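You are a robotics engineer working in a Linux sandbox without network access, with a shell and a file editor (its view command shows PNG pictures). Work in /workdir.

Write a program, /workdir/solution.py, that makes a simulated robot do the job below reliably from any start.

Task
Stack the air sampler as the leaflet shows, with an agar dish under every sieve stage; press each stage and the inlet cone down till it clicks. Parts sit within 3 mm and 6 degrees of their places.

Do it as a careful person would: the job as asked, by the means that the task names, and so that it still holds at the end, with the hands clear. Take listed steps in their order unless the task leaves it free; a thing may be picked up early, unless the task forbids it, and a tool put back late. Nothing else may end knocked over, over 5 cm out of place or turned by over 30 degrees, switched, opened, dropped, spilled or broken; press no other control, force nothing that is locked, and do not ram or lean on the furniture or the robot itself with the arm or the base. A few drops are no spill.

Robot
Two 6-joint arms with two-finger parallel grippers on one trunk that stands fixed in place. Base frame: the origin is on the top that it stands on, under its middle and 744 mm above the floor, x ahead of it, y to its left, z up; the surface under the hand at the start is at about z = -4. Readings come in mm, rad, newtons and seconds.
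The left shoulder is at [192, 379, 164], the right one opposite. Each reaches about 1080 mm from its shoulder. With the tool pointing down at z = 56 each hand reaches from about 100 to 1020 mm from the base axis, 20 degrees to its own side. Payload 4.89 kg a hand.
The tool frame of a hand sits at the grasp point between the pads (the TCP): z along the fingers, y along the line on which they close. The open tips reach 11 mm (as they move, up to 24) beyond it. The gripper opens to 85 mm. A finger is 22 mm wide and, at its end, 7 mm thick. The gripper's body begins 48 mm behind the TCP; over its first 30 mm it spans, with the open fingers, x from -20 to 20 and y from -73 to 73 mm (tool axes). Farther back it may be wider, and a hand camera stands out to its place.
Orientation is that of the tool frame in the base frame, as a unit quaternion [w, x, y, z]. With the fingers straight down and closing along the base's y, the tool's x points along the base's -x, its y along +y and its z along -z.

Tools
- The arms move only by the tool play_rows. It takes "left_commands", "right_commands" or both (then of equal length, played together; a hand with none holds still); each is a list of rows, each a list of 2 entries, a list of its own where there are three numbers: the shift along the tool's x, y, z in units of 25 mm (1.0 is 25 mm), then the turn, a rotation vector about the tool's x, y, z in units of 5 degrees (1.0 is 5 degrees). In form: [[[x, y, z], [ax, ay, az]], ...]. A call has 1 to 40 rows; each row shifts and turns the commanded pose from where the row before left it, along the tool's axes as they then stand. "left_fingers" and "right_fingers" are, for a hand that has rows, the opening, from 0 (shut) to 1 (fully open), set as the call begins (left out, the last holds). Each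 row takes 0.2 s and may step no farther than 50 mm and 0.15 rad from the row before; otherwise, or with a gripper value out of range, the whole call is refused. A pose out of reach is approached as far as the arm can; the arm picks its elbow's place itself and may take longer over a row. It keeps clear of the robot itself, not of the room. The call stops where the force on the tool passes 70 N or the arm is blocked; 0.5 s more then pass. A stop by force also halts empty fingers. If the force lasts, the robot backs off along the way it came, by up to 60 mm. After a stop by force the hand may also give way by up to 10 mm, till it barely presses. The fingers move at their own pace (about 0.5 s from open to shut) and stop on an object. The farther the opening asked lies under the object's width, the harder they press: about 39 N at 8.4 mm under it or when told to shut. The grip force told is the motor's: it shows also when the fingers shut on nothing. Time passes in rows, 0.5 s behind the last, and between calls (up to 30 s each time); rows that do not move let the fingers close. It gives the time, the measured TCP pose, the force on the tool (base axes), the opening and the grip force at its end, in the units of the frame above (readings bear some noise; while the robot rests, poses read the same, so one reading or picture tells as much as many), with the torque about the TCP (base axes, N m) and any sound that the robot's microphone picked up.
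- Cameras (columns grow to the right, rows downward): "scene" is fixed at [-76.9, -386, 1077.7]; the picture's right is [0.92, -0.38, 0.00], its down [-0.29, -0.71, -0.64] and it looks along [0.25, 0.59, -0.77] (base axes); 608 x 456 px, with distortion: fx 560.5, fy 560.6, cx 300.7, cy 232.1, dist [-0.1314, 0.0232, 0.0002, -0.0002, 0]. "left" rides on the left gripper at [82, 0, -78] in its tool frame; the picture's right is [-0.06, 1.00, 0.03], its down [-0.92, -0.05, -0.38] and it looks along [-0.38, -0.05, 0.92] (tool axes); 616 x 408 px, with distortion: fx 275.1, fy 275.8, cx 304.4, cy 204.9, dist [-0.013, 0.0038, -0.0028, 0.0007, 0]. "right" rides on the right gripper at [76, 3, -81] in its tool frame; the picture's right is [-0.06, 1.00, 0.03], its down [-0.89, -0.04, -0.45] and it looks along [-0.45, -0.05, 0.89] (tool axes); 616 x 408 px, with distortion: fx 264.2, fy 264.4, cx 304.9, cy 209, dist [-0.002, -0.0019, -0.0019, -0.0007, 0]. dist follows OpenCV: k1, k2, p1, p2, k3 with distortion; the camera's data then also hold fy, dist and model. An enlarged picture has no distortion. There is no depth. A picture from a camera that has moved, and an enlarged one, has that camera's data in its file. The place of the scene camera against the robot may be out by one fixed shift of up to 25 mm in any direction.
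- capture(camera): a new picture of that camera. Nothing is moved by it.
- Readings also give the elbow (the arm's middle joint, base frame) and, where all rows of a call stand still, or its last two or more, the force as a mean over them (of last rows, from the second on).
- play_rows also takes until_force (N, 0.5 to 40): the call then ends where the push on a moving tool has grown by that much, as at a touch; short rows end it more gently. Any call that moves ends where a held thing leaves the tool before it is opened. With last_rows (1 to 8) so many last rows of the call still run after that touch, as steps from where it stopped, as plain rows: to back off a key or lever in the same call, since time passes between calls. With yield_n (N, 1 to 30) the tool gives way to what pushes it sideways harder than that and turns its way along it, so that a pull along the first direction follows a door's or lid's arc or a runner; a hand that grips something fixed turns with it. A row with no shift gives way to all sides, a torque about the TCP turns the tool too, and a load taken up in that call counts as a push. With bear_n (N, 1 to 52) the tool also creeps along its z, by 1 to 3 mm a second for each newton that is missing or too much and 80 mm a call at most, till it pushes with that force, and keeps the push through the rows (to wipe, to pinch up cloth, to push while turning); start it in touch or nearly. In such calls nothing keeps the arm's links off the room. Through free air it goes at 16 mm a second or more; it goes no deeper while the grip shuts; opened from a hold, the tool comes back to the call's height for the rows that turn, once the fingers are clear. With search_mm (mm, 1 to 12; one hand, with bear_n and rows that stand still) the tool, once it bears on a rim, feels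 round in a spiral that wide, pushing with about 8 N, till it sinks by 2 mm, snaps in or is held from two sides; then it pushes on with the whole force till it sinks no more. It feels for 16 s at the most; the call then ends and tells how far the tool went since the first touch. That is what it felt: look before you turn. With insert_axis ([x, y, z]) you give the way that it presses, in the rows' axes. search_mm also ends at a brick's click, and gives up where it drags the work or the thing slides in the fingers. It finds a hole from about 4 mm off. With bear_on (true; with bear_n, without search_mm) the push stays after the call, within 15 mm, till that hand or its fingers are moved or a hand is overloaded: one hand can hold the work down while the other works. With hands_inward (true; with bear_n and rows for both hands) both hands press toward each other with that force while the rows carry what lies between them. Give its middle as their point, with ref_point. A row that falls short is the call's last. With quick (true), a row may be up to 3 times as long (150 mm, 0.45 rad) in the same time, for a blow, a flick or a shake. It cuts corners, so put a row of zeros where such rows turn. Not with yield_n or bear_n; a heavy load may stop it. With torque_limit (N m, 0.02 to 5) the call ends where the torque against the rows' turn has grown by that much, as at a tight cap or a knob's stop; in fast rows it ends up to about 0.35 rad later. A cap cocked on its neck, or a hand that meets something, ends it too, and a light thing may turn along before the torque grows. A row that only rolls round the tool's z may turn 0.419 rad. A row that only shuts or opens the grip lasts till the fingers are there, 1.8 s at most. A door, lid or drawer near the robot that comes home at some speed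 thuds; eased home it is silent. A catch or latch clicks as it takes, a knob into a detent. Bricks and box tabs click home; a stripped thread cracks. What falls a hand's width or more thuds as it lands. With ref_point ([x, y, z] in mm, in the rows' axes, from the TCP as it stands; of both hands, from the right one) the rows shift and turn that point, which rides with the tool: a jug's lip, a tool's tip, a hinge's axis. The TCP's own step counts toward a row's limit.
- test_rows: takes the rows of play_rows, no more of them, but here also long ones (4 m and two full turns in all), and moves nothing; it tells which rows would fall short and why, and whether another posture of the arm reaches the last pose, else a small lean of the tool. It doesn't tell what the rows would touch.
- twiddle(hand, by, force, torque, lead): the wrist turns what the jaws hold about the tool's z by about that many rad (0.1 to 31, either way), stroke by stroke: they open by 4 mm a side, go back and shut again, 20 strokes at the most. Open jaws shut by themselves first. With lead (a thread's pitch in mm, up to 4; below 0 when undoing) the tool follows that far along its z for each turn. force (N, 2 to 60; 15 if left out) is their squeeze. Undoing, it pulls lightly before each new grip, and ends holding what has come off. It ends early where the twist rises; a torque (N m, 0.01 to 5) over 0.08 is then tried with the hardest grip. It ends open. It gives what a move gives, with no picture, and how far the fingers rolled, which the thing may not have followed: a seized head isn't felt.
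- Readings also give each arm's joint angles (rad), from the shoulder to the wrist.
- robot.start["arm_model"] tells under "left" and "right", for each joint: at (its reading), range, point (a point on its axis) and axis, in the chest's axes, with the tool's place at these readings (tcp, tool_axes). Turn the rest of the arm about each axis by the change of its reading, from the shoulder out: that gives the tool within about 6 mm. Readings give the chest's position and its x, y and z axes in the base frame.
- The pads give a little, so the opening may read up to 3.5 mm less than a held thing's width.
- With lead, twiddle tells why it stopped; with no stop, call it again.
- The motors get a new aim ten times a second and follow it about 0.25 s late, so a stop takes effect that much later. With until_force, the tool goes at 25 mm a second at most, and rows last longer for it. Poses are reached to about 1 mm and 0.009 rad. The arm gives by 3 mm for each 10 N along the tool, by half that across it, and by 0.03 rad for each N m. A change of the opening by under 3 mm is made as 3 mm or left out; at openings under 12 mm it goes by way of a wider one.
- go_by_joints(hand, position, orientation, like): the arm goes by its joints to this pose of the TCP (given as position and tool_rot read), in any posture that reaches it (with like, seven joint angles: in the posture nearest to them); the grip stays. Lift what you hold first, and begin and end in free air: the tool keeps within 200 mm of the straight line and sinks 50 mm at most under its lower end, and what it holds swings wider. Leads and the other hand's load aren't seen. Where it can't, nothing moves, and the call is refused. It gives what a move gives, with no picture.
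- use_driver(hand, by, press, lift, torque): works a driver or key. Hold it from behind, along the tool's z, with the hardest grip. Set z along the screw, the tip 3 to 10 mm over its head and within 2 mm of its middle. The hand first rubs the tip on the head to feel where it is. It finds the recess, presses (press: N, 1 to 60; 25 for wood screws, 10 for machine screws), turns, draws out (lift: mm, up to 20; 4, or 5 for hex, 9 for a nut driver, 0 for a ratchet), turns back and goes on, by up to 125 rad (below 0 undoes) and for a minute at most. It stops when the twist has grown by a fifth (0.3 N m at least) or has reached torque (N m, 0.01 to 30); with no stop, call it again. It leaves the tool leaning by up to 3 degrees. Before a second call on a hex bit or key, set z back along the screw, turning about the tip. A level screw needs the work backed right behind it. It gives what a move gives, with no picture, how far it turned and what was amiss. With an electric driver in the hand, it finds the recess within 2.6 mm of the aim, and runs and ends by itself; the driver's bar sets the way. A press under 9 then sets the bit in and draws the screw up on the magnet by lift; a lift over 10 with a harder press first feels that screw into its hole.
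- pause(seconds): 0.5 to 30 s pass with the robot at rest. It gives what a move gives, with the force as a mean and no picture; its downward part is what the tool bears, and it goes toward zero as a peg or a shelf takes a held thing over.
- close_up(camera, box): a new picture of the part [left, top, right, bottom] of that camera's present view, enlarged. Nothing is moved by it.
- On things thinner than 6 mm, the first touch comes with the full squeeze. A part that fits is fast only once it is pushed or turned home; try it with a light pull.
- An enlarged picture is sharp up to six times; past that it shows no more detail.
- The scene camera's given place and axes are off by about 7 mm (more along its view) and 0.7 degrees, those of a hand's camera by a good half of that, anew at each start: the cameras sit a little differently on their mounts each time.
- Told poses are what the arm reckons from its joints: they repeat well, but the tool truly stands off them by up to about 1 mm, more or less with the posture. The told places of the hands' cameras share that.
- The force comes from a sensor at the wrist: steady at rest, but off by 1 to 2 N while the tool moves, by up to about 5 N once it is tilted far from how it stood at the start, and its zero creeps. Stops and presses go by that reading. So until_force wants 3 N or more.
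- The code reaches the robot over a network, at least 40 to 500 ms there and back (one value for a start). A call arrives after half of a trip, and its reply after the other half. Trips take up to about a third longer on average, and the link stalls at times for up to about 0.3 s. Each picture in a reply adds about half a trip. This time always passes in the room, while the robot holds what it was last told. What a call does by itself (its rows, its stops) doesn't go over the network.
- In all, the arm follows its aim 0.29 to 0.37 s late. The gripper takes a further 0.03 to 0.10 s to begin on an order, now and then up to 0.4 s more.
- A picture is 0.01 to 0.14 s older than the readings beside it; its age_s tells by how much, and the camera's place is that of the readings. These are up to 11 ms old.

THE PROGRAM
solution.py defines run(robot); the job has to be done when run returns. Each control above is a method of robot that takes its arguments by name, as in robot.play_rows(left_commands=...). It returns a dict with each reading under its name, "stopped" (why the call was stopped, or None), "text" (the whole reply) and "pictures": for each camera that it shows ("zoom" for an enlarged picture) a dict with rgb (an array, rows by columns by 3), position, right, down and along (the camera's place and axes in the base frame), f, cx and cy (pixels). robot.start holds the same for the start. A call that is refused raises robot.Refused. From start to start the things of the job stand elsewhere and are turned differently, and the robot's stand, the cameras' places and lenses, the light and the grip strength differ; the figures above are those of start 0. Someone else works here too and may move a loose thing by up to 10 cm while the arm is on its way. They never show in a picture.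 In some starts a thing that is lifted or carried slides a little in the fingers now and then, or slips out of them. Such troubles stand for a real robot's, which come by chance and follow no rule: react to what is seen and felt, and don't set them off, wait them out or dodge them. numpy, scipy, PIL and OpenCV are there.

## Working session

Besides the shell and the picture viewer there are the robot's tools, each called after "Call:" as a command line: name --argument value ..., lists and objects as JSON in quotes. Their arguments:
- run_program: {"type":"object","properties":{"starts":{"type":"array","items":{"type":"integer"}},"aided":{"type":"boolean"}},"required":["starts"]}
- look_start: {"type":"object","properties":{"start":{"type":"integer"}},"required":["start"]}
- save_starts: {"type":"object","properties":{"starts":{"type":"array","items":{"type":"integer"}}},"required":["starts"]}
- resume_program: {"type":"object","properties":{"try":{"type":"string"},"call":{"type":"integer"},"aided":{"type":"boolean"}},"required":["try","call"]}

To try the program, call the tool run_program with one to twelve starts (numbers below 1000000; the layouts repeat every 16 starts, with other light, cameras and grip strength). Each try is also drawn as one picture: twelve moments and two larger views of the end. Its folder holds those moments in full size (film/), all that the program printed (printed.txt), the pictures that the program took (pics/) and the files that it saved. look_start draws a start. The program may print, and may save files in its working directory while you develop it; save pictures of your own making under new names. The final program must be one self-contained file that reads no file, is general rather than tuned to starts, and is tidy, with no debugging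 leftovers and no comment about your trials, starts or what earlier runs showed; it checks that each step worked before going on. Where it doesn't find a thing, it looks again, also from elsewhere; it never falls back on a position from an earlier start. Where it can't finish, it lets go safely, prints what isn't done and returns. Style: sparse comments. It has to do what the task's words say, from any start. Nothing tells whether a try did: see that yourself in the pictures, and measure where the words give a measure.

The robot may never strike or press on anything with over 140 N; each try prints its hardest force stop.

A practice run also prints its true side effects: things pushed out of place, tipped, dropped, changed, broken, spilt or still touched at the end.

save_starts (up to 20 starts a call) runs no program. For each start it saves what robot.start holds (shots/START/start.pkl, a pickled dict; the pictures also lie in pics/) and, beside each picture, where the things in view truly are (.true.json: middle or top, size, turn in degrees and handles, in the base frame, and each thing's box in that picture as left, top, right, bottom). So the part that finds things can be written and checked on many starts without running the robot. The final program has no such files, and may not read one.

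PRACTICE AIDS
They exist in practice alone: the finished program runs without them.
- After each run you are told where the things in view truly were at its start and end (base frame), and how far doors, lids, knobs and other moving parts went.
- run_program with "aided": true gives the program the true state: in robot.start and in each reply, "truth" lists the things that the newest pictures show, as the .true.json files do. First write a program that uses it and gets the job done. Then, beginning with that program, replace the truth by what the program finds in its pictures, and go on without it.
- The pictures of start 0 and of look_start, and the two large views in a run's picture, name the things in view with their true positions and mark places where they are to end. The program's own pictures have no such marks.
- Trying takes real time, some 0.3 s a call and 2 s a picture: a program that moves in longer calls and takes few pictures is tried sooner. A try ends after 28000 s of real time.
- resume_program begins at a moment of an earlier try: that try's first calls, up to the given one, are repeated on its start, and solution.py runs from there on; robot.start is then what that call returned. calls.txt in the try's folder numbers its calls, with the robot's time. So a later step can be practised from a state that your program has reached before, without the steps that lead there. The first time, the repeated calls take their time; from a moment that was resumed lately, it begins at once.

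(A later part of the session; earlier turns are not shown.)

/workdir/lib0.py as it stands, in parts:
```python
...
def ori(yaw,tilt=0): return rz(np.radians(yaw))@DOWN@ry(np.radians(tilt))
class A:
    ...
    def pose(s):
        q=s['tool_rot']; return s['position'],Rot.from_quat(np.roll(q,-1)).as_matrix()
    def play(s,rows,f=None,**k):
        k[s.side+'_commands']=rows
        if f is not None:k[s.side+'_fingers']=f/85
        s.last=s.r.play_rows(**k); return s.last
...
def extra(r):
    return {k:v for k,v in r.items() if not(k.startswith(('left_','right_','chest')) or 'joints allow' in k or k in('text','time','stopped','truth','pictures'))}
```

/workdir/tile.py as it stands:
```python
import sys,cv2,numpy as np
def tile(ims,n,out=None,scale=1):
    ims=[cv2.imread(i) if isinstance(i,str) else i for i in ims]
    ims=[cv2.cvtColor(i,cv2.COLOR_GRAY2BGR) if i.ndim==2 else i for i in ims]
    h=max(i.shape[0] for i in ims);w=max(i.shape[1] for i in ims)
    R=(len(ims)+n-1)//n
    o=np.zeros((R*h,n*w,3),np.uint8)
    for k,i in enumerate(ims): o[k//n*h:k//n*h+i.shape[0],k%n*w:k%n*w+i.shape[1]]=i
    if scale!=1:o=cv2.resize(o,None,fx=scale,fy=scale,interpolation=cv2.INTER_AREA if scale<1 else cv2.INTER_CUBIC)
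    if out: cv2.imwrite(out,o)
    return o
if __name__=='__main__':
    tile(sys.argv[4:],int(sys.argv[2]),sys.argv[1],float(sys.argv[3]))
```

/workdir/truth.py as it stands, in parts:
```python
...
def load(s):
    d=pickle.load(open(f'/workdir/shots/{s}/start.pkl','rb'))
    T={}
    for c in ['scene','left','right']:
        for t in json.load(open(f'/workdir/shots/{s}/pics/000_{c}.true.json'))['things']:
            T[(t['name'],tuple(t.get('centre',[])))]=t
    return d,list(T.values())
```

```bash
cd /workdir; cut -c1-330 runs/006_start7/printed.txt | sed 's/stopped in row \([0-9]*\) (left hand): the force on the tool changed by as much.*/TOUCH \1/'
```

```text
go [ 500. -400.  380.] err [-0.1 -0.5  0.2] [-0.4  -0.1  -0.12] F [ 1.2  0.3 -0.1] w 85.3 0.1 None t 3.1 1.9 {}
go [411. 415. 200.] err [-0.7  0.1 -0.1] [-0.11  0.23  0.11] F [0.1 0.1 0. ] w 85.3 0.1 None t 4.7 0.9 {}
go [309.7 149.8 132.6] err [ 1.6 -0.8  0. ] [-0.11 -0.11  0.  ] F [0.2 0.  0.1] w 52.4 0.0 None t 7.0 1.4 {}
go [394.7 149.8  66. ] err [0.2 0.3 0. ] [0.23 0.23 0.  ] F [-0.2 -0.3  0.1] w 52.4 0.0 None t 8.3 1.1 {}
go [309.7 149.8  45. ] err [ 0.4  0.  -0.5] [ 0.11 -0.46  0.  ] F [ 0.6 -0.2 -0.1] w 52.4 0.0 None t 9.8 0.9 {}
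go [309.7 149.8  45. ] err [ 0.4 -0.3  0.4] [ 0.    0.11 -0.  ] F [ 0.  -0.2 -0.4] w 52.4 0.0 None t 10.7 0.6 {}
go [309.7 149.8  45. ] err [-0.5  0.3 -0.7] [0. 0. 0.] F [ 0.  -0.2  0.1] w 52.4 0.0 None t 11.6 0.6 {}
go [309.7 149.8  45. ] err [ 0.4 -0.3  0.6] [0. 0. 0.] F [ 0.3  0.  -0.3] w 52.4 0.0 None t 12.6 0.6 {}
go [309.7 149.8  26. ] err [-0.2  0.1  0. ] [-0.11  0.11  0.  ] F [-0.3 -0.7  0.3] w 52.4 0.0 None t 13.5 0.8 {}
GRIP 35.9 17.9 [ 0.5 -0.7  1.8] [309.3 150.   26.3] {}
go [309.7 149.8 112.6] err [ 0.  -0.2 -0.2] [-0.11 -0.11  0.  ] F [ 0.1 -0.1 -0.3] w 35.9 18.1 None t 16.2 1.6 {}
go [495.4 415.  112.6] err [-1.5  1.2 -0.3] [-0.11 -0.11  0.  ] F [-0.3 -0.3 -0.6] w 35.9 18.2 None t 18.8 2.8 {}
go [410.4 415.   84.4] err [ 0.5 -1.   0. ] [0.11 0.   0.  ] F [ 0.5 -0.2  0.1] w 35.9 18.0 None t 20.7 1.7 {}
go [410.4 415.   84.4] err [-0.4 -0.3 -0.1] [ 0.23  0.11 -0.  ] F [0.5 0.1 0.1] w 35.9 18.3 None t 21.6 0.9 {}
go [410.4 415.   84.4] err [ 0.2  0.4 -0.2] [0. 0. 0.] F [ 0.4 -0.4 -0.3] w 35.9 17.8 None t 22.6 0.8 {}
go [410.4 415.   84.4] err [ 0.2  0.4 -0.2] [0. 0. 0.] F [ 0.1 -0.2 -0.1] w 35.9 17.9 None t 23.5 0.9 {}
go [410.4 415.   72.6] err [0.1 0.  5.1] [0. 0. 0.] F [ 0.5 -0.3  0.9] w 35.9 18.3 TOUCH 8
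REST [410.4 415.   77.7] [ 0.2 -0.2  0.6] [0.03 0.02 0.01]
OPEN 46.4 [ 0.3 -0.4  0. ] [410.4 415.   77.7] {}
go [410.4 415.  112.6] err [-0.2 -0.3  0.3] [-0.11 -0.23  0.  ] F [-0.4 -0.2 -1. ] w 46.4 0.1 None t 28.8 0.6 {}
go [495.4 415.  112.6] err [ 0.5  1.  -0.4] [-0.23  0.23  0.  ] F [-0.1 -0.3  0.1] w 46.4 0.1 None t 30.2 0.8 {}
go [380.  645.  132.6] err [-1.8 -0.7 -1.5] [ 0.23 -0.23  0.  ] F [ 0.3 -0.1 -0.2] w 70.5 0.1 None t 32.5 1.4 {}
go [465. 645.  80.] err [ 1.  -0.6  0.2] [-0.    0.23 -0.  ] F [-0.4  0.   0.6] w 70.5 0.0 None t 33.9 1.2 {}
go [380. 645.  48.] err [-0.7  0.3 -0.2] [ 0.   -0.11  0.  ] F [ 0.3 -0.1 -0.2] w 70.5 0.0 None t 35.3 0.9 {}
go [380. 645.  48.] err [-0.6  0.4 -0.3] [0.   0.23 0.  ] F [ 0.2 -0.1 -0.1] w 70.5 0.0 None t 36.2 0.6 {}
go [380. 645.  48.] err [ 0.5 -0.2  0.6] [0. 0. 0.] F [ 0.3 -0.1 -0.3] w 70.5 0.1 None t 37.2 0.6 {}
go [380. 645.  48.] err [ 0.6 -0.3 -0.2] [0. 0. 0.] F [ 0.   0.  -0.2] w 70.5 0.1 None t 38.1 0.6 {}
go [380. 645.  21.] err [-0.2  0.7  0.4] [0.   0.11 0.  ] F [ 0.  -0.1  0.3] w 70.5 0.1 None t 39.0 0.9 {}
go [380. 645.  21.] err [-0.1 -0.9  0.3] [0. 0. 0.] F [ 0.  -0.1  0.2] w 70.5 0.0 None t 39.9 0.6 {}
go [380. 645.  21.] err [-0.3  0.8 -0.4] [0. 0. 0.] F [ 0.2  0.  -0.3] w 70.5 0.0 None t 40.9 0.6 {}
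go [380. 645.  21.] err [0.5 0.1 0.2] [0. 0. 0.] F [ 0.1 -0.8 -0.2] w 70.5 0.0 None t 41.8 0.6 {}
GRIP 54.8 34.3 [-0.2 -0.2  0.3] [380.5 645.1  21.4] {}
go [380.  645.  112.6] err [ 0.  -0.8 -0.3] [0.   0.11 0.  ] F [ 0.1 -0.2 -0.8] w 54.8 35.0 None t 44.4 1.9 {}
go [495.4 415.  112.6] err [0.2 0.3 0.6] [-0.11 -0.23  0.  ] F [-0.2  0.5 -0.5] w 54.8 34.4 None t 46.5 2.5 {}
go [410.4 415.   86.6] err [ 0.3  0.5 -0.6] [-0.11 -0.34  0.  ] F [ 0.  -0.4 -0.3] w 54.8 34.1 None t 48.1 1.5 {}
go [410.4 415.   86.6] err [-0.4 -0.5  0.3] [0.   0.11 0.  ] F [ 0.1 -0.3 -0.9] w 54.8 34.3 None t 49.0 0.9 {}
go [410.4 415.   86.6] err [0.3 0.5 0.2] [0. 0. 0.] F [ 0.1 -0.4 -1.2] w 54.8 34.5 None t 49.9 0.9 {}
go [410.4 415.   86.6] err [0.3 0.5 0.1] [0. 0. 0.] F [ 0.1 -0.5 -1. ] w 54.8 34.6 None t 50.9 1.2 {}
go [410.4 415.   66.6] err [ 0.  -0.1  7.4] [0. 0. 0.] F [ 0.7 -0.1  0.9] w 54.8 33.9 TOUCH 11
PUSH [410.5 415.   73.9] [0.2 0.1 2.8] [-0.05  0.09  0.01] 54.8 {}
PUSH [410.8 415.   73.9] [-0.4 -0.5  5.5] [0.02 0.06 0.02] 54.8 {}
PUSH [411.  415.   73.8] [-0.6 -0.5  8.3] [-0.01  0.11  0.01] 54.8 {}
PUSH [411.2 414.7  73.7] [-0.9  0.7 10.8] [-0.02  0.09  0.01] 54.8 {}
PUSH [411.1 415.1  73.7] [-0.9 -1.8 13.7] [-0.07  0.14  0.02] 54.8 {}
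PUSH [411.2 414.9  73.6] [-2.4  0.2 16.2] [-0.05  0.07  0.01] 54.8 {}
PUSH [411.2 414.8  73.6] [-2.  -0.2 16.2] [-0.02  0.12  0.01] 54.8 {}
PUSH [411.1 415.   73.5] [-1.4 -0.9 18.6] [-0.04  0.04  0.01] 54.8 {}
PUSH [411.3 415.3  72.5] [-1.7 -1.9 19.5] [0.03 0.02 0.01] 54.8 {}
PUSH [411.3 415.3  72. ] [-1.5 -2.  20. ] [0.01 0.07 0.02] 54.8 {}
PUSH [411.4 415.2  70.6] [-1.5 -1.9 19.8] [-0.02  0.04  0.01] 54.8 {}
PUSH [411.4 415.2  70.2] [-1.4 -2.  20.4] [-0.02  0.06  0.02] 54.3 {}
PUSH [411.6 415.1  68.6] [-1.2 -1.9 20.3] [-0.05  0.06  0.02] 54.3 {}
PUSH [411.6 415.1  68.6] [-1.9 -2.3 21.4] [0.   0.05 0.02] 54.3 {}
PUSH [411.6 415.1  68.5] [-2.7 -2.1 24.5] [-0.09  0.07  0.01] 54.3 {}
PUSH [411.6 415.1  68.5] [-3.5 -2.5 27.2] [-0.13  0.08  0.02] 54.3 {}
EASE [410.9 415.2  68.8] [ 1.2 -0.5  2.4] {}
OPEN 66.4 [ 0.1 -0.4  0.1] [410.7 414.9  67.5] {}
go [410.4 415.  131.1] err [-0.2  0.1 -0.3] [0.34 0.23 0.  ] F [-0.3  0.1 -0.8] w 66.4 0.0 None t 78.9 0.7 {}
go [495.4 415.  131.1] err [0.5 0.6 0.1] [-0.23  0.    0.  ] F [-0.5  0.  -0.8] w 66.4 0.0 None t 80.4 0.9 {}
[('small agar dish', [410.0, 415.0, 55.0], 0, [49.0, 61.0]), ('purple sieve stage', [410.0, 415.0, 62.0], 0, [50.0, 73.0]), ('air sampler pump', [411.0, 415.0, 23.0], 0, [-6.0, 53.0])]
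go [304.   56.  151.1] err [ 0.3 -1.1  0.8] [-0.34 -0.11  0.  ] F [-0.1  0.  -0.3] w 52.4 0.1 None t 83.6 1.8 {}
go [389.  56.  66.] err [ 0.1  0.2 -0.8] [0.11 0.23 0.  ] F [-0.7 -0.4 -0.1] w 52.4 0.1 None t 85.1 1.2 {}
go [304.  56.  45.] err [ 0.  -0.5  0.4] [ 0.46 -0.34  0.  ] F [ 0.  -0.4 -0.3] w 52.4 0.0 None t 86.6 0.8 {}
go [304.  56.  45.] err [ 0.3 -0.5  0.3] [-0.    0.23 -0.  ] F [ 0.5 -0.1 -0.1] w 52.4 0.1 None t 87.5 0.6 {}
go [304.  56.  45.] err [ 0.2 -0.7 -0.8] [0. 0. 0.] F [ 0.1 -0.3 -0.2] w 52.4 0.0 None t 88.5 0.6 {}
go [304.  56.  45.] err [0.  0.7 0.2] [0. 0. 0.] F [ 0.1 -0.4 -0.3] w 52.4 0.2 None t 89.4 0.6 {}
go [304.  56.  26.] err [ 0.1  0.6 -0.1] [-0.23  0.    0.  ] F [-0.6 -0.6  0.2] w 52.4 0.0 None t 90.3 0.9 {}
go [304.  56.  26.] err [-0.3 -0.3  0.4] [ 0.   -0.11 -0.  ] F [-0.2 -0.1  0.2] w 52.4 0.0 None t 91.2 0.6 {}
go [304.  56.  26.] err [-0.3 -0.3  0.4] [-0.    0.11  0.  ] F [-0.2 -0.3  0.2] w 52.4 0.0 None t 92.2 0.6 {}
go [304.  56.  26.] err [ 0.1  0.5 -0.8] [ 0.   -0.11 -0.  ] F [-0.5 -0.3 -0.1] w 52.4 0.0 None t 93.1 0.6 {}
GRIP 36.7 17.2 [-0.3 -0.4 -0.2] [304.1  56.5  25.6] {}
go [304.   56.  131.1] err [ 0.4  0.4 -0.2] [-0.23 -0.11  0.  ] F [-0.1 -0.5 -0.9] w 36.7 17.7 None t 95.9 1.6 {}
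go [495.4 415.  131.1] err [-0.7 -0.3 -2.6] [0.34 0.11 0.  ] F [-0.6 -0.5 -0.4] w 36.7 18.3 None t 98.8 3.3 {}
go [410.4 415.  102.9] err [ 0.4  0.2 -0.4] [0.23 0.   0.  ] F [ 0.4 -0.4 -0.5] w 36.7 18.1 None t 100.5 1.6 {}
go [410.4 415.  102.9] err [-0.7  0.   0.2] [-0.    0.11 -0.  ] F [ 0.  -0.5 -0.9] w 36.7 18.4 None t 101.5 1.3 {}
go [410.4 415.  102.9] err [0.6 0.  0.2] [-0.   -0.11  0.11] F [-0.4 -0.2 -0.3] w 36.7 17.7 None t 102.4 0.9 {}
go [410.4 415.  102.9] err [0.5 0.  0.2] [0. 0. 0.] F [-0.3 -0.1 -0.5] w 36.7 17.2 None t 103.3 0.9 {}
go [410.4 415.   91.1] err [-0.6 -0.1  5.4] [0. 0. 0.] F [-0.1  0.   0.9] w 36.7 17.8 TOUCH 7
REST [409.8 414.9  96.5] [-0.4 -0.1  0.8] [ 0.01 -0.04  0.01]
OPEN 45.9 [-0.3 -0.3  0.5] [409.8 414.9  96.5] {}
go [410.4 415.  131.1] err [-0.9  0.   0.1] [-0.46  0.11 -0.46] F [-0.1 -0.3 -0.9] w 45.9 0.0 None t 108.6 0.6 {}
go [495.4 415.  131.1] err [ 0.6 -0.7 -0.6] [-0.23 -0.11  0.11] F [-0.2 -0.5 -0.3] w 45.9 0.0 None t 109.9 0.9 {}
go [332.  754.  151.1] err [ 0.1  1.3 -1.9] [0.57 0.11 0.11] F [ 0.1 -0.3 -0.1] w 69.9 0.1 None t 112.8 1.7 {}
go [417. 754.  80.] err [ 0.1 -0.5 -0.3] [-0.23  0.23 -0.  ] F [-0.2 -0.3  0.1] w 69.9 0.1 None t 114.1 1.2 {}
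go [332. 754.  48.] err [0.1 0.8 0. ] [-0.11 -0.23  0.  ] F [ 0.4 -0.7 -0.4] w 69.9 0.0 None t 115.6 1.0 {}
go [332. 754.  48.] err [ 0.5 -0.8  0. ] [ 0.   -0.    0.11] F [ 0.4 -0.2 -0.3] w 69.9 0.0 None t 116.5 0.6 {}
go [332. 754.  48.] err [-0.2 -0.1 -0.1] [-0.    0.   -0.11] F [ 0.3 -0.3 -0.4] w 69.9 0.0 None t 117.4 0.6 {}
go [332. 754.  21.] err [ 0.   0.6 -0.3] [ 0.23 -0.11  0.  ] F [0.  0.2 0.2] w 69.9 0.0 None t 118.4 0.6 {}
go [332. 754.  21.] err [0.  0.4 1. ] [-0.11 -0.    0.  ] F [ 0.  -0.3  0.1] w 69.9 0.1 None t 119.3 0.6 {}
go [332. 754.  21.] err [ 0.3 -0.9 -0.3] [0.   0.   0.11] F [ 0.  -0.3  0.1] w 69.9 0.0 None t 120.2 0.8 {}
go [332. 754.  21.] err [-0.2  0.3 -0.3] [-0.   -0.   -0.11] F [-0.1 -0.6  0.1] w 69.9 0.1 None t 121.1 0.6 {}
GRIP 54.8 37.2 [ 0.  -0.6 -0.1] [331.8 754.4  20.7] {}
go [332.  754.  131.1] err [-0.6 -0.4  0.4] [ 0.11 -0.11  0.  ] F [-0.2 -0.2 -1. ] w 54.8 36.7 None t 123.7 1.6 {}
go [495.4 415.  131.1] err [ 1.  -0.2 -1. ] [0. 0. 0.] F [-0.3  0.  -0.9] w 54.8 36.3 None t 126.6 3.1 {}
go [410.4 415.  105.1] err [-0.8  0.3  0.5] [0. 0. 0.] F [ 0.  -0.2 -1. ] w 54.8 36.5 None t 128.2 1.4 {}
go [410.4 415.  105.1] err [ 0.3 -0.2 -0.3] [0. 0. 0.] F [ 0.1 -0.2 -0.9] w 54.8 36.4 None t 129.1 0.8 {}
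go [410.4 415.  105.1] err [ 0.3 -0.2 -0.2] [0. 0. 0.] F [ 0.  0. -1.] w 54.8 35.7 None t 130.1 0.9 {}
go [410.4 415.  105.1] err [ 0.3 -0.2 -0.2] [0. 0. 0.] F [ 0.3  0.  -1. ] w 54.8 36.6 None t 131.0 0.9 {}
go [410.4 415.   85.1] err [-0.1  0.5  8.4] [0. 0. 0.] F [ 0.4 -0.4  0.5] w 54.8 36.6 TOUCH 11
PUSH [410.4 415.5  93.5] [ 0.1 -0.7  2.7] [0.06 0.04 0.01] 54.8 {}
PUSH [410.7 415.6  93.4] [-0.1 -0.3  5.1] [0.   0.04 0.  ] 54.8 {}
PUSH [411.1 415.8  93.5] [-0.6 -1.   7.8] [0.03 0.05 0.  ] 54.8 {}
PUSH [410.7 415.8  93.5] [ 0.6 -0.6  9.9] [0.03 0.05 0.01] 54.8 {}
PUSH [411.3 415.9  93.4] [-1.6 -1.7 13.4] [-0.01  0.09  0.01] 54.8 {}
PUSH [411.  415.8  93.3] [-0.4 -1.4 16. ] [0.02 0.07 0.01] 54.8 {}
PUSH [411.  415.8  93.3] [-0.4 -1.  15.7] [-0.04  0.06  0.01] 54.8 {}
PUSH [411.  415.9  93.3] [-0.4 -1.5 18.7] [0.   0.08 0.01] 54.8 {}
PUSH [411.4 415.9  92.3] [-0.5 -1.5 20.8] [-0.04  0.07  0.01] 54.8 {}
PUSH [411.2 415.7  91.2] [-0.5 -1.9 21. ] [0.01 0.06 0.01] 54.8 {}
PUSH [411.3 415.7  90.3] [-0.7 -1.9 21.6] [0.   0.05 0.01] 54.8 {}
PUSH [411.5 415.8  89.4] [-0.7 -2.3 21.6] [0.04 0.07 0.01] 54.8 {}
PUSH [411.6 415.9  88.5] [-0.9 -2.2 22.1] [0.   0.08 0.01] 54.8 {}
PUSH [411.2 415.5  87.4] [-2.4 -3.3 21.5] [-0.06  0.09  0.01] 54.8 {'heard': 'snap'}
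PUSH [411.2 415.5  87.4] [-2.4 -1.8 24. ] [-0.11  0.12  0.  ] 54.8 {}
PUSH [410.8 415.1  86.3] [-4.5 -4.8 25. ] [-0.15  0.09  0.02] 54.8 {'heard': 'snap'}
EASE [410.8 415.1  86.3] [ 1.4 -3.   2.5] {}
OPEN 66.7 [ 0.4 -0.2 -0.2] [410.3 415.6  85.5] {}
go [410.4 415.  149.6] err [-0.4  0.3  0.5] [-0.11  0.    0.  ] F [-0.2 -0.2 -0.6] w 66.7 0.2 None t 159.1 1.0 {}
go [495.4 415.  149.6] err [ 0.9 -0.5 -0.4] [0.11 0.11 0.  ] F [-0.4 -0.7 -1. ] w 66.7 0.0 None t 160.4 0.8 {}
[('small agar dish', [410.0, 415.0, 55.0], 0, [49.0, 61.0]), ('small agar dish', [410.0, 415.0, 74.0], 0, [68.0, 80.0]), ('purple sieve stage', [411.0, 415.0, 60.0], 0, [49.0, 72.0]), ('blue sieve stage', [411.0, 415.0, 80.0], 0, [68.0, 91.0]), ('air sampler pump', [411.0, 415.0, 23.0], 0, [-6.0, 53.0])]
go [225.  121.  169.6] err [-1.   0.1  0.1] [ 0.   -0.23  0.  ] F [ 0.  -0.4 -0.1] w 52.9 0.1 None t 163.6 1.7 {}
go [310. 121.  66.] err [ 0.6  0.2 -0.2] [ 0.11  0.34 -0.  ] F [ 0.  -0.7 -0.4] w 52.9 0.0 None t 165.2 0.9 {}
go [225. 121.  45.] err [-0.7 -0.6 -0.4] [ 0.   -0.34  0.  ] F [ 0.2 -0.8 -0.2] w 52.9 0.1 None t 166.6 0.8 {}
go [225. 121.  45.] err [ 0.1  0.3 -0.3] [0.   0.11 0.  ] F [ 0.4 -0.2 -0.5] w 52.9 0.1 None t 167.5 0.8 {}
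go [225. 121.  45.] err [ 0.1  0.2 -0.3] [0. 0. 0.] F [ 0.3 -0.6 -0.4] w 52.9 0.0 None t 168.5 0.5 {}
go [225. 121.  45.] err [0.1 0.1 0.7] [0. 0. 0.] F [ 0.3 -0.7 -0.4] w 52.9 0.1 None t 169.4 0.5 {}
go [225. 121.  26.] err [ 0.5 -0.3  0.2] [ 0.   -0.23  0.  ] F [-0.2 -0.4 -0.4] w 52.9 0.2 None t 170.3 0.6 {}
go [225. 121.  26.] err [ 0.4 -0.2  0.2] [0. 0. 0.] F [-0.5 -0.6 -0.4] w 52.9 0.0 None t 171.2 0.5 {}
go [225. 121.  26.] err [-0.7  0.6  0.1] [0. 0. 0.] F [-0.1 -0.3 -0.3] w 52.9 0.0 None t 172.2 0.5 {}
go [225. 121.  26.] err [-0.4 -0.9 -0.8] [0. 0. 0.] F [-0.2 -0.1 -0.1] w 52.9 0.0 None t 173.1 0.5 {}
GRIP 36.5 17.8 [ 0.  -0.3 -0.6] [224.8 120.3  25.6] {}
go [225.  121.  149.6] err [0.1 0.2 0. ] [-0.11  0.    0.  ] F [-0.2 -0.8 -0.8] w 36.5 17.8 None t 175.9 1.6 {}
go [495.4 415.  149.6] err [ 0.3  0.3 -1.5] [0.23 0.23 0.  ] F [-0.1 -0.7 -0.7] w 36.5 17.6 None t 178.6 3.0 {}
go [410.4 415.  121.4] err [-0.3 -0.3 -0.4] [-0.11  0.    0.  ] F [ 0.3 -0.8 -0.7] w 36.5 18.1 None t 180.3 1.4 {}
go [410.4 415.  121.4] err [0.3 0.5 0.6] [0. 0. 0.] F [ 0.3 -0.6 -0.4] w 36.5 17.5 None t 181.2 0.9 {}
go [410.4 415.  121.4] err [-0.4 -0.7  0.4] [0. 0. 0.] F [-0.2 -0.7 -0.9] w 36.5 17.6 None t 182.2 0.8 {}
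go [410.4 415.  121.4] err [ 0.1  0.5 -0.8] [0. 0. 0.] F [ 0.  -0.5 -0.7] w 36.5 17.7 None t 183.1 0.8 {}
go [410.4 415.  109.6] err [0.2 0.3 5.2] [-0.11  0.    0.  ] F [ 0.1 -0.5  0.2] w 36.5 17.3 TOUCH 7
REST [410.6 415.3 114.8] [-0.4 -0.5 -0.1] [ 0.05 -0.05  0.01]
OPEN 45.6 [ 0.  -0.3 -0.3] [410.6 415.3 114.7] {}
go [410.4 415.  149.6] err [-0.4 -0.6  0.3] [-0.23 -0.11  0.  ] F [-0.1 -0.7 -0.9] w 45.6 0.0 None t 188.4 0.6 {}
go [495.4 415.  149.6] err [ 1.1  0.  -0.9] [-0.11  0.11  0.  ] F [-0.1 -0.9 -0.5] w 45.6 0.0 None t 189.7 0.8 {}
go [283.  635.  169.6] err [-0.9  0.  -0.6] [ 0.23 -0.23  0.  ] F [ 0.  -0.4 -0.1] w 70.7 0.1 None t 192.2 1.4 {}
go [368. 635.  80.] err [-0.1  0.4 -0.1] [-0.11  0.34 -0.  ] F [-0.2 -0.2  0.1] w 70.7 0.0 None t 193.7 0.9 {}
go [283. 635.  48.] err [-0.3  0.2  0.1] [ 0.11 -0.23  0.  ] F [ 0.6 -0.4 -0.2] w 70.7 0.2 None t 195.2 0.8 {}
go [283. 635.  48.] err [-0.2  0.2  0.1] [ 0.    0.23 -0.  ] F [ 0.4 -0.6 -0.3] w 70.7 0.0 None t 196.1 0.8 {}
go [283. 635.  21.] err [ 0.3 -1.  -0.4] [0.11 0.   0.  ] F [-0.2 -0.4  0. ] w 70.7 0.0 None t 197.0 0.7 {}
go [283. 635.  21.] err [ 0.4  0.3 -0.4] [0. 0. 0.] F [ 0.2 -0.6 -0.1] w 70.7 0.1 None t 197.9 0.5 {}
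go [283. 635.  21.] err [-0.1 -0.4  0.6] [0. 0. 0.] F [ 0.1 -0.5 -0.3] w 70.7 0.1 None t 198.9 0.7 {}
go [283. 635.  21.] err [-0.9  0.4 -0.6] [0. 0. 0.] F [ 0.1 -0.6 -0.5] w 70.7 0.1 None t 199.8 0.6 {}
GRIP 54.0 31.5 [-0.1 -0.4  0.1] [282.1 635.4  20.4] {}
go [283.  635.  149.6] err [ 0.3 -0.3  0.5] [0.11 0.   0.  ] F [ 0.1 -0.5 -1.3] w 54.0 31.8 None t 202.6 2.0 {}
go [495.4 415.  149.6] err [ 0.2 -0.4 -0.8] [0. 0. 0.] F [-0.6  0.  -1.2] w 54.0 31.7 None t 205.1 2.9 {}
go [410.4 415.  123.6] err [-0.4  1.  -0.2] [ 0.    0.   -0.11] F [ 0.2 -0.3 -0.6] w 54.0 32.0 None t 206.6 1.7 {}
go [410.4 415.  123.6] err [ 0.  -0.3 -0.4] [0. 0. 0.] F [ 0.1 -0.2 -1.1] w 54.0 31.6 None t 207.6 1.2 {}
go [410.4 415.  123.6] err [ 0.1 -0.4  0.4] [0. 0. 0.] F [ 0.2 -0.8 -0.9] w 54.0 31.6 None t 208.5 0.9 {}
go [410.4 415.  123.6] err [0.8 0.2 0.1] [0. 0. 0.] F [ 0.6 -0.9 -0.8] w 54.0 31.8 None t 209.4 0.9 {}
go [410.4 415.  103.6] err [ 0.1  0.2 15.5] [0. 0. 0.] F [-0.7 -0.6  0.3] w 54.0 31.2 TOUCH 6
PUSH [410.5 415.2 119. ] [-1.3 -0.7  2.2] [ 0.07 -0.07 -0.01] 54.0 {}
PUSH [410.5 415.2 118.8] [-1.9 -0.9  4.8] [ 0.08 -0.09  0.01] 54.0 {}
PUSH [410.4 415.2 118.3] [-2.2 -0.8  6.6] [ 0.03 -0.09  0.01] 54.0 {}
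PUSH [410.3 415.2 118. ] [-2.9 -0.7  7.3] [ 0.02 -0.15  0.  ] 54.0 {}
PUSH [410.3 415.3 117.1] [-3.3 -1.1  9. ] [ 0.02 -0.1   0.01] 54.0 {}
PUSH [410.2 415.3 116.8] [-3.6 -1.1 10.5] [ 0.01 -0.1   0.01] 54.0 {}
PUSH [410.1 415.3 116.7] [-4.2 -0.9 13.9] [-0.05 -0.08  0.  ] 54.0 {}
PUSH [410.1 415.3 116.7] [-4.9 -1.4 16.7] [-0.03 -0.04  0.03] 54.0 {}
PUSH [410.1 415.3 116.7] [-5.6 -2.  19.3] [ 0.01 -0.01  0.02] 54.0 {}
PUSH [410.2 415.4 116.6] [-5.7 -2.3 21.7] [0.03 0.1  0.02] 54.0 {}
PUSH [409.9 415.2 116.1] [-5.9 -2.2 22.1] [0.01 0.05 0.03] 54.0 {}
PUSH [410.  415.2 115.6] [-5.8 -2.8 23.4] [0.08 0.07 0.03] 54.0 {}
PUSH [410.8 415.1 113. ] [-3.5 -1.8 19.3] [-0.01  0.05  0.02] 54.0 {}
PUSH [410.8 415.1 113. ] [-3.4 -1.9 19.7] [0.   0.07 0.01] 54.0 {}
PUSH [410.8 415.1 112.9] [-6.1 -2.5 24.5] [0.03 0.14 0.03] 54.0 {}
PUSH [410.9 415.1 112.8] [-7.  -2.4 26.4] [-0.02  0.11  0.03] 54.0 {}
EASE [410.7 415.  113.1] [-0.5 -1.   2.9] {}
OPEN 66.4 [ 0.1 -0.4 -0.4] [410.7 415.2 111.9] {}
go [410.4 415.  168.1] err [-0.6 -0.7  0.3] [ 0.   -0.23 -0.11] F [-0.6 -0.2 -0.6] w 66.4 0.1 None t 236.6 0.7 {}
go [495.4 415.  168.1] err [ 0.4 -0.2 -0.3] [-0.34  0.46  0.  ] F [-0.2 -0.5 -0.8] w 66.4 0.0 None t 237.9 0.9 {}
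[('small agar dish', [410.0, 415.0, 93.0], 0, [87.0, 99.0]), ('small agar dish', [410.0, 415.0, 55.0], 0, [49.0, 61.0]), ('small agar dish', [410.0, 415.0, 74.0], 0, [68.0, 80.0]), ('purple sieve stage', [411.0, 415.0, 60.0], 0, [49.0, 72.0]), ('blue sieve stage', [411.0, 415.0, 80.0], 0, [68.0, 91.0]), ('green sieve stage', [41
```

```bash
cd /workdir; python3 -c "
import pickle,cv2
from tile import tile
L=pickle.load(open('runs/006_start7/left.pkl','rb'))
ims=[]
for t,p,r in L[14:28]+[L[5]]:
    im=p['rgb'][:,:,::-1].copy();cv2.putText(im,t,(5,25),0,.8,(0,255,255),2);ims.append(im)
tile(ims,3,'v/a.png',.9)
"
```

```text
(no output)
```

View /workdir/v/a.png

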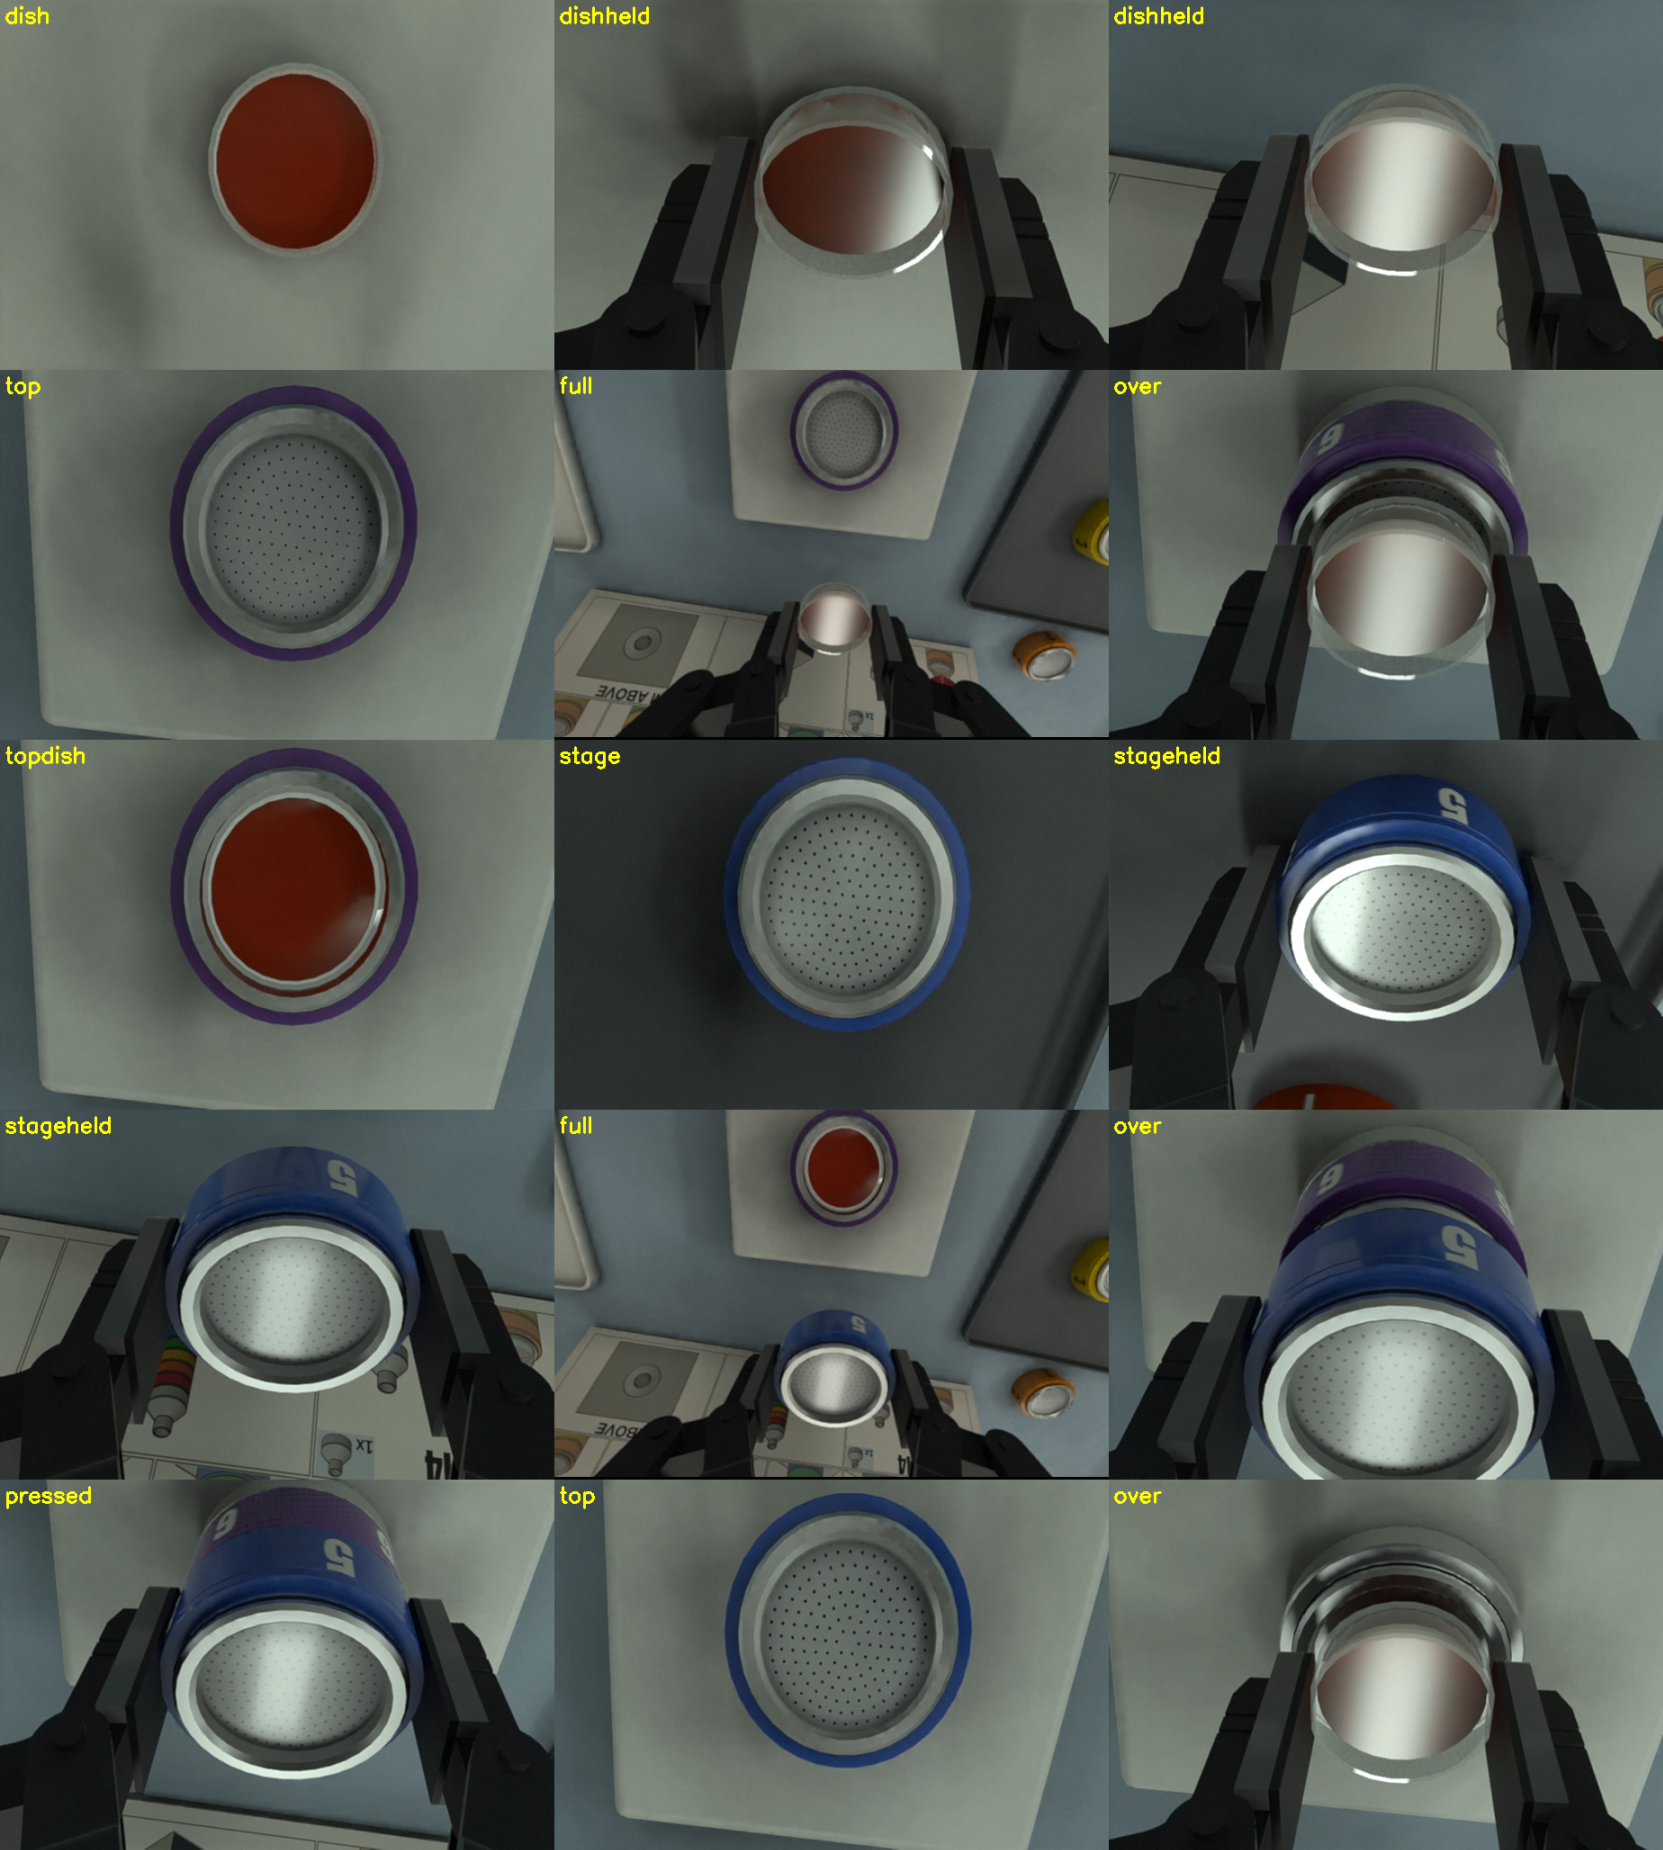

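```bash
cd /workdir; cat lib0.py - > solution.py <<'E'
import io,contextlib
S=[[0,0,0],[0,0,0]]
def q(f,*a,**k):
    with contextlib.redirect_stdout(io.StringIO()): return f(*a,**k)
def fine(a,p,R,**k):
    q(a.go,p,R,**k)
    E=[]
    for i in range(4):
        e=p-a['position'];E.append(np.round(e,1))
        if np.linalg.norm(e[:2])<.35: break
        q(a.go,a['position']+e*[.5,.5,0])
    print('fine',*E)
def rep(t,a,r): print(t,a['position'],a['tool_rot'],a['wrist_force'],a['gripper_width'],a['grasp_force'],r['time'],r['stopped'],extra(r))
def run(robot):
    b=A(robot,'right'); q(b.go,[500,-400,380],ori(-40))
    a=A(robot,'left'); a.last=b.last
    def tr(): print([(t['name'][:5],t['centre'],t['tilt'],t['foot_top_z']) for t in robot.capture(camera='left')['truth'] if abs(t['centre'][1]-415)<30])
    B=np.array([410.4,415,0]); Z=np.array([0,0,1.])
    top=52.6
    R=ori(0)
    q(a.go,[411,415,200],R)
    P=np.array([309.7,149.8,0.])
    q(a.go,P+Z*(top+80),R,f=52)
    fine(a,P+Z*26,R)
    rep('GRIP',a,a.play([S],f=0))
    q(a.go,P+Z*(top+60),R);q(a.go,B+Z*(top+60),R)
    for off,kw in [([0,0],dict(yield_n=1)),([1.5,0],dict(yield_n=1)),([0,1.8],dict(yield_n=1)),([-2.5,0],dict(yield_n=1)),([3.5,0],dict(search_mm=5))]:
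        fine(a,B+[*off,top+22.8+8],R)
        rep('BEAR %s'%off,a,a.play([S]*8,bear_n=4,**kw));tr()
        q(a.go,a['position']+Z*12,R)
    fine(a,B+[0,0,top+22.8+8],R)
    rep('BEAR',a,a.play([S]*8,bear_n=3,yield_n=1))
    rep('OPEN',a,a.play([S],f=46));q(a.go,B+Z*(top+60),R);tr()
    P=np.array([380,645,0.])
    q(a.go,P+Z*(top+80),R,f=70)
    fine(a,P+Z*21,R)
    rep('GRIP',a,a.play([S],f=0))
    q(a.go,P+Z*(top+60),R);q(a.go,B+Z*(top+60),R)
    for off,kw in [([0,0],dict(yield_n=1)),([1.5,0],dict(yield_n=1)),([-1.5,0],dict(yield_n=1)),([0,1.5],dict(yield_n=1)),([0,-1.5],dict(yield_n=1)),([-2.5,0],dict(yield_n=1)),([3.5,0],dict(search_mm=5))]:
        fine(a,B+[*off,top+24+4],R)
        rep('BEAR %s'%off,a,a.play([S]*8,bear_n=6,**kw));tr()
        q(a.go,a['position']+Z*12,R)
    fine(a,B+[0,0,top+24+4],R)
    rep('BEAR',a,a.play([S]*8,bear_n=6,yield_n=1))
    rep('OPEN',a,a.play([S],f=66));q(a.go,B+Z*(top+20+22+8),R);tr()
    rep('SHUT',a,a.play([S],f=38))
    fine(a,B+Z*(top+20+22+5),R)
    rep('TOUCH',a,q(a.go,B+Z*(top+20+22-6),step=2,until_force=4))
    for f in [15,30,50,5]: rep('PRESS %d'%f,a,a.play([S]*4,bear_n=f))
    q(a.go,B+Z*(top+20+22+5),R)
    rep('TOUCH',a,q(a.go,B+Z*(top+20+22-6),step=2,until_force=4))
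    q(a.go,B+Z*200,R);tr()
    q(a.go,[411,200,200],R)
    p0,R0=a.pose()
    rows=[[[0,0,170/25],[0,0,0]]]+[[[.4,0,0],[0,0,0]]]*39
    print(robot.test_rows(left_commands=rows)['text'])
    print(robot.test_rows(left_commands=rows[:3]).keys(),robot.test_rows(left_commands=rows[:3])['text'])
E
```

```text
(no output)
```

Call:
run_program --starts '[7]' --aided true

```text
start 7: the program crashed; ended at 5 s after 2 calls; force stops 0; side effects: none; picture: runs/007_start7/film.png
truly, at the start (base frame, mm): small agar dish middle [225.0, 121.0, 3.0], turned 158.0 degrees; small agar dish middle [228.0, 53.0, 3.0], turned -146.0 degrees; small agar dish middle [310.0, 150.0, 3.0], turned -18.0 degrees; small agar dish middle [304.0, 56.0, 3.0], turned -83.0 degrees; small agar dish middle [397.0, 122.0, 3.0], turned -174.0 degrees; small agar dish middle [387.0, 15.0, 3.0], turned -97.0 degrees; purple sieve stage middle [380.0, 645.0, 9.0], turned 86.0 degrees; blue sieve stage middle [332.0, 754.0, 9.0], turned -154.0 degrees; green sieve stage middle [283.0, 635.0, 9.0], turned 102.0 degrees; yellow sieve stage middle [471.0, 647.0, 9.0], turned 72.0 degrees; orange sieve stage middle [615.0, 644.0, 5.0], turned 54.0 degrees; red sieve stage middle [441.0, 734.0, 9.0], turned 53.0 degrees; inlet cone middle [461.0, 97.0, 24.0], turned -35.0 degrees; air sampler pump middle [411.0, 415.0, 23.0], turned -94.0 degrees; agar tray middle [341.0, 86.0, 0.0], turned -94.0 degrees; blue plug middle [525.0, -116.0, 1.0], turned 174.0 degrees
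truly, at the end (base frame, mm): small agar dish middle [225.0, 121.0, 3.0], turned 158.0 degrees; small agar dish middle [228.0, 53.0, 3.0], turned -146.0 degrees; small agar dish middle [310.0, 150.0, 3.0], turned -18.0 degrees; small agar dish middle [304.0, 56.0, 3.0], turned -83.0 degrees; small agar dish middle [397.0, 122.0, 3.0], turned -174.0 degrees; small agar dish middle [387.0, 15.0, 3.0], turned -97.0 degrees; purple sieve stage middle [380.0, 645.0, 9.0], turned 86.0 degrees; blue sieve stage middle [332.0, 754.0, 9.0], turned -154.0 degrees; green sieve stage middle [283.0, 635.0, 9.0], turned 102.0 degrees; yellow sieve stage middle [471.0, 647.0, 9.0], turned 72.0 degrees; orange sieve stage middle [615.0, 644.0, 5.0], turned 54.0 degrees; red sieve stage middle [441.0, 734.0, 9.0], turned 53.0 degrees; inlet cone middle [461.0, 97.0, 24.0], turned -35.0 degrees; air sampler pump middle [411.0, 415.0, 23.0], turned -94.0 degrees; sampler leaflet middle [676.0, 358.0, 119.0], turned -98.0 degrees; sieve tray middle [411.0, 688.0, 0.0], turned -100.0 degrees
Traceback (most recent call last):
  File "solution.py", line 68, in run
    q(a.go,P+Z*(top+80),R,f=52)
    ~^^^^^^^^^^^^^^^^^^^^^^^^^^
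TypeError: q() got multiple values for argument 'f'
```

```bash
cd /workdir; cat runs/007_start7/printed.txt | cut -c1-1500
```

```text
Traceback (most recent call last):
  File "solution.py", line 68, in run
    q(a.go,P+Z*(top+80),R,f=52)
    ~^^^^^^^^^^^^^^^^^^^^^^^^^^
TypeError: q() got multiple values for argument 'f'
```

```bash
cd /workdir; sed -i 's/^def q(f,/def q(fn,/; s/return f(\*a,\*\*k)/return fn(*a,**k)/' solution.py
```

```text
(no output)
```

Call:
run_program --starts '[7]' --aided true

```text
start 7: the program ran to its end; ended at 169 s after 132 calls; force stops 0; side effects: none; picture: runs/008_start7/film.png
truly, at the start (base frame, mm): small agar dish middle [225.0, 121.0, 3.0], turned 158.0 degrees; small agar dish middle [228.0, 53.0, 3.0], turned -146.0 degrees; small agar dish middle [310.0, 150.0, 3.0], turned -18.0 degrees; small agar dish middle [304.0, 56.0, 3.0], turned -83.0 degrees; small agar dish middle [397.0, 122.0, 3.0], turned -174.0 degrees; small agar dish middle [387.0, 15.0, 3.0], turned -97.0 degrees; purple sieve stage middle [380.0, 645.0, 9.0], turned 86.0 degrees; blue sieve stage middle [332.0, 754.0, 9.0], turned -154.0 degrees; green sieve stage middle [283.0, 635.0, 9.0], turned 102.0 degrees; yellow sieve stage middle [471.0, 647.0, 9.0], turned 72.0 degrees; orange sieve stage middle [615.0, 644.0, 5.0], turned 54.0 degrees; red sieve stage middle [441.0, 734.0, 9.0], turned 53.0 degrees; inlet cone middle [461.0, 97.0, 24.0], turned -35.0 degrees; air sampler pump middle [411.0, 415.0, 23.0], turned -94.0 degrees; agar tray middle [341.0, 86.0, 0.0], turned -94.0 degrees; blue plug middle [525.0, -116.0, 1.0], turned 174.0 degrees
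truly, at the end (base frame, mm): small agar dish middle [225.0, 121.0, 3.0], turned 158.0 degrees; small agar dish middle [228.0, 53.0, 3.0], turned -146.0 degrees; small agar dish middle [304.0, 56.0, 3.0], turned -83.0 degrees; small agar dish middle [397.0, 122.0, 3.0], turned -174.0 degrees; small agar dish middle [387.0, 15.0, 3.0], turned -97.0 degrees; purple sieve stage middle [410.0, 422.0, 62.0], turned 84.0 degrees; blue sieve stage middle [332.0, 754.0, 9.0], turned -154.0 degrees; green sieve stage middle [283.0, 635.0, 9.0], turned 102.0 degrees; yellow sieve stage middle [471.0, 647.0, 9.0], turned 72.0 degrees; orange sieve stage middle [615.0, 644.0, 5.0], turned 54.0 degrees; red sieve stage middle [441.0, 734.0, 9.0], turned 53.0 degrees; inlet cone middle [461.0, 97.0, 24.0], turned -35.0 degrees; agar tray middle [341.0, 86.0, 0.0], turned -94.0 degrees; air sampler pump middle [407.0, 415.0, 23.0], turned -94.0 degrees; sampler leaflet middle [676.0, 358.0, 119.0], turned -98.0 degrees; bench fermenter middle [424.0, -295.0, 74.0], turned 99.0 degrees
small', [408.0, 414.0, 55.0], 0, [49.0, 61.0]), ('purpl', [414.0, 414.0, 62.0], 10, [45.0, 79.0]), ('air s', [407.0, 414.0, 23.0], 0, [-6.0, 53.0])]
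fine [-0.8 -0.5  0.3] [-0.8 -0.4  0.2] [-0.3  0.4  0.3] [-0.3  0.3  0.3]
BEAR [409.9 415.3  75.7] [ 0.008 -0.003  1.    -0.002] [-0.2 -0.9  5.3] 54.0 34.4 145.8 None {}
OPEN [409.8 415.4  75.8] [ 0.008 -0.003  1.    -0.002] [-0.1 -0.5 -0.1] 66.4 0.2 147.3 None {}
[('small', [408.0, 415.0, 55.0], 0, [49.0, 61.0]), ('purpl', [414.0, 417.0, 61.0], 12, [42.0, 80.0]), ('air s', [407.0, 414.0, 23.0], 0, [-6.0, 53.0])]
SHUT [410.1 414.7 100.7] [-0.002  0.002  1.     0.   ] [-0.2 -0.1 -1.1] 38.1 0.0 149.5 None {}
fine [-0.2 -0.5  0. ] [0.6 0.4 0.2] [-0.2 -0.4  0.1] [-0.2 -0.3  0.1]
TOUCH [410.2 414.9  96.3] [-0.002  0.002  1.     0.   ] [ 0.1 -0.1  0.4] 38.3 0.1 155.6 stopped in row 4 (left hand): the force on the tool changed by as much as was asked; the commanded pose now lies on the row's line, as far along as the tool got {'stopped in row 4 (left hand)': "the force on the tool changed by as much as was asked; the commanded pose now lies on the row's line, as far along as the tool got"}
PRESS 15 [411.  414.4  90.3] [-0.001 -0.001  1.    -0.002] [ 1.8 -1.7  1.3] 38.1 0.1 157.7 None {}
PRESS 30 [411.4 413.7  89.5] [-0.003 -0.001  1.     0.005] [-0.2 -8.9 25.2] 36.5 29.7 159.3 None {}
PRESS 50 [411.3 415.7  85.9] [-0.004  0.     1.     0.011] [-8.8 -4.9 46.5] 44.0 30.3 161.5 None {}
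PRESS 5 [411.6 414.2  89.7] [0.001 0.    1.    0.002] [ 1.3 -4.4  9.7] 36.5 5.0 163.0 None {}
TOUCH [409.  415.1  94. ] [-0.003  0.     1.    -0.003] [ 0.  -0.9 -0.3] 38.3 0.2 165.3 stopped in row 4 (left hand): the force on the tool changed by as much as was asked; the commanded pose now lies on the row's line, as far along as the tool got {'stopped in row 4 (left hand)': "the force on the tool changed by as much as was asked; the commanded pose now lies on the row's line, as far along as the tool got"}
[('small', [408.0, 416.0, 55.0], 0, [49.0, 61.0]), ('purpl', [410.0, 422.0, 62.0], 12, [43.0, 80.0]), ('air s', [407.0, 415.0, 23.0], 0, [-6.0, 53.0])]
left hand would fall short: row 26, 27, 28, 29, 30, 31, 32, 33, 34, 35, 36, 37, 38, 39, 40 (row 26: the arm would meet the robot's body; short by 12.0 mm and 0.0 rad; no clear posture reaches the last pose from here; it does with the tool turned by [0.192, 0.192, 0.0] rad about the base axes)
dict_keys(['stopped', 'text', 'every row is in reach', 'truth', 'pictures']) every row is in reach
```

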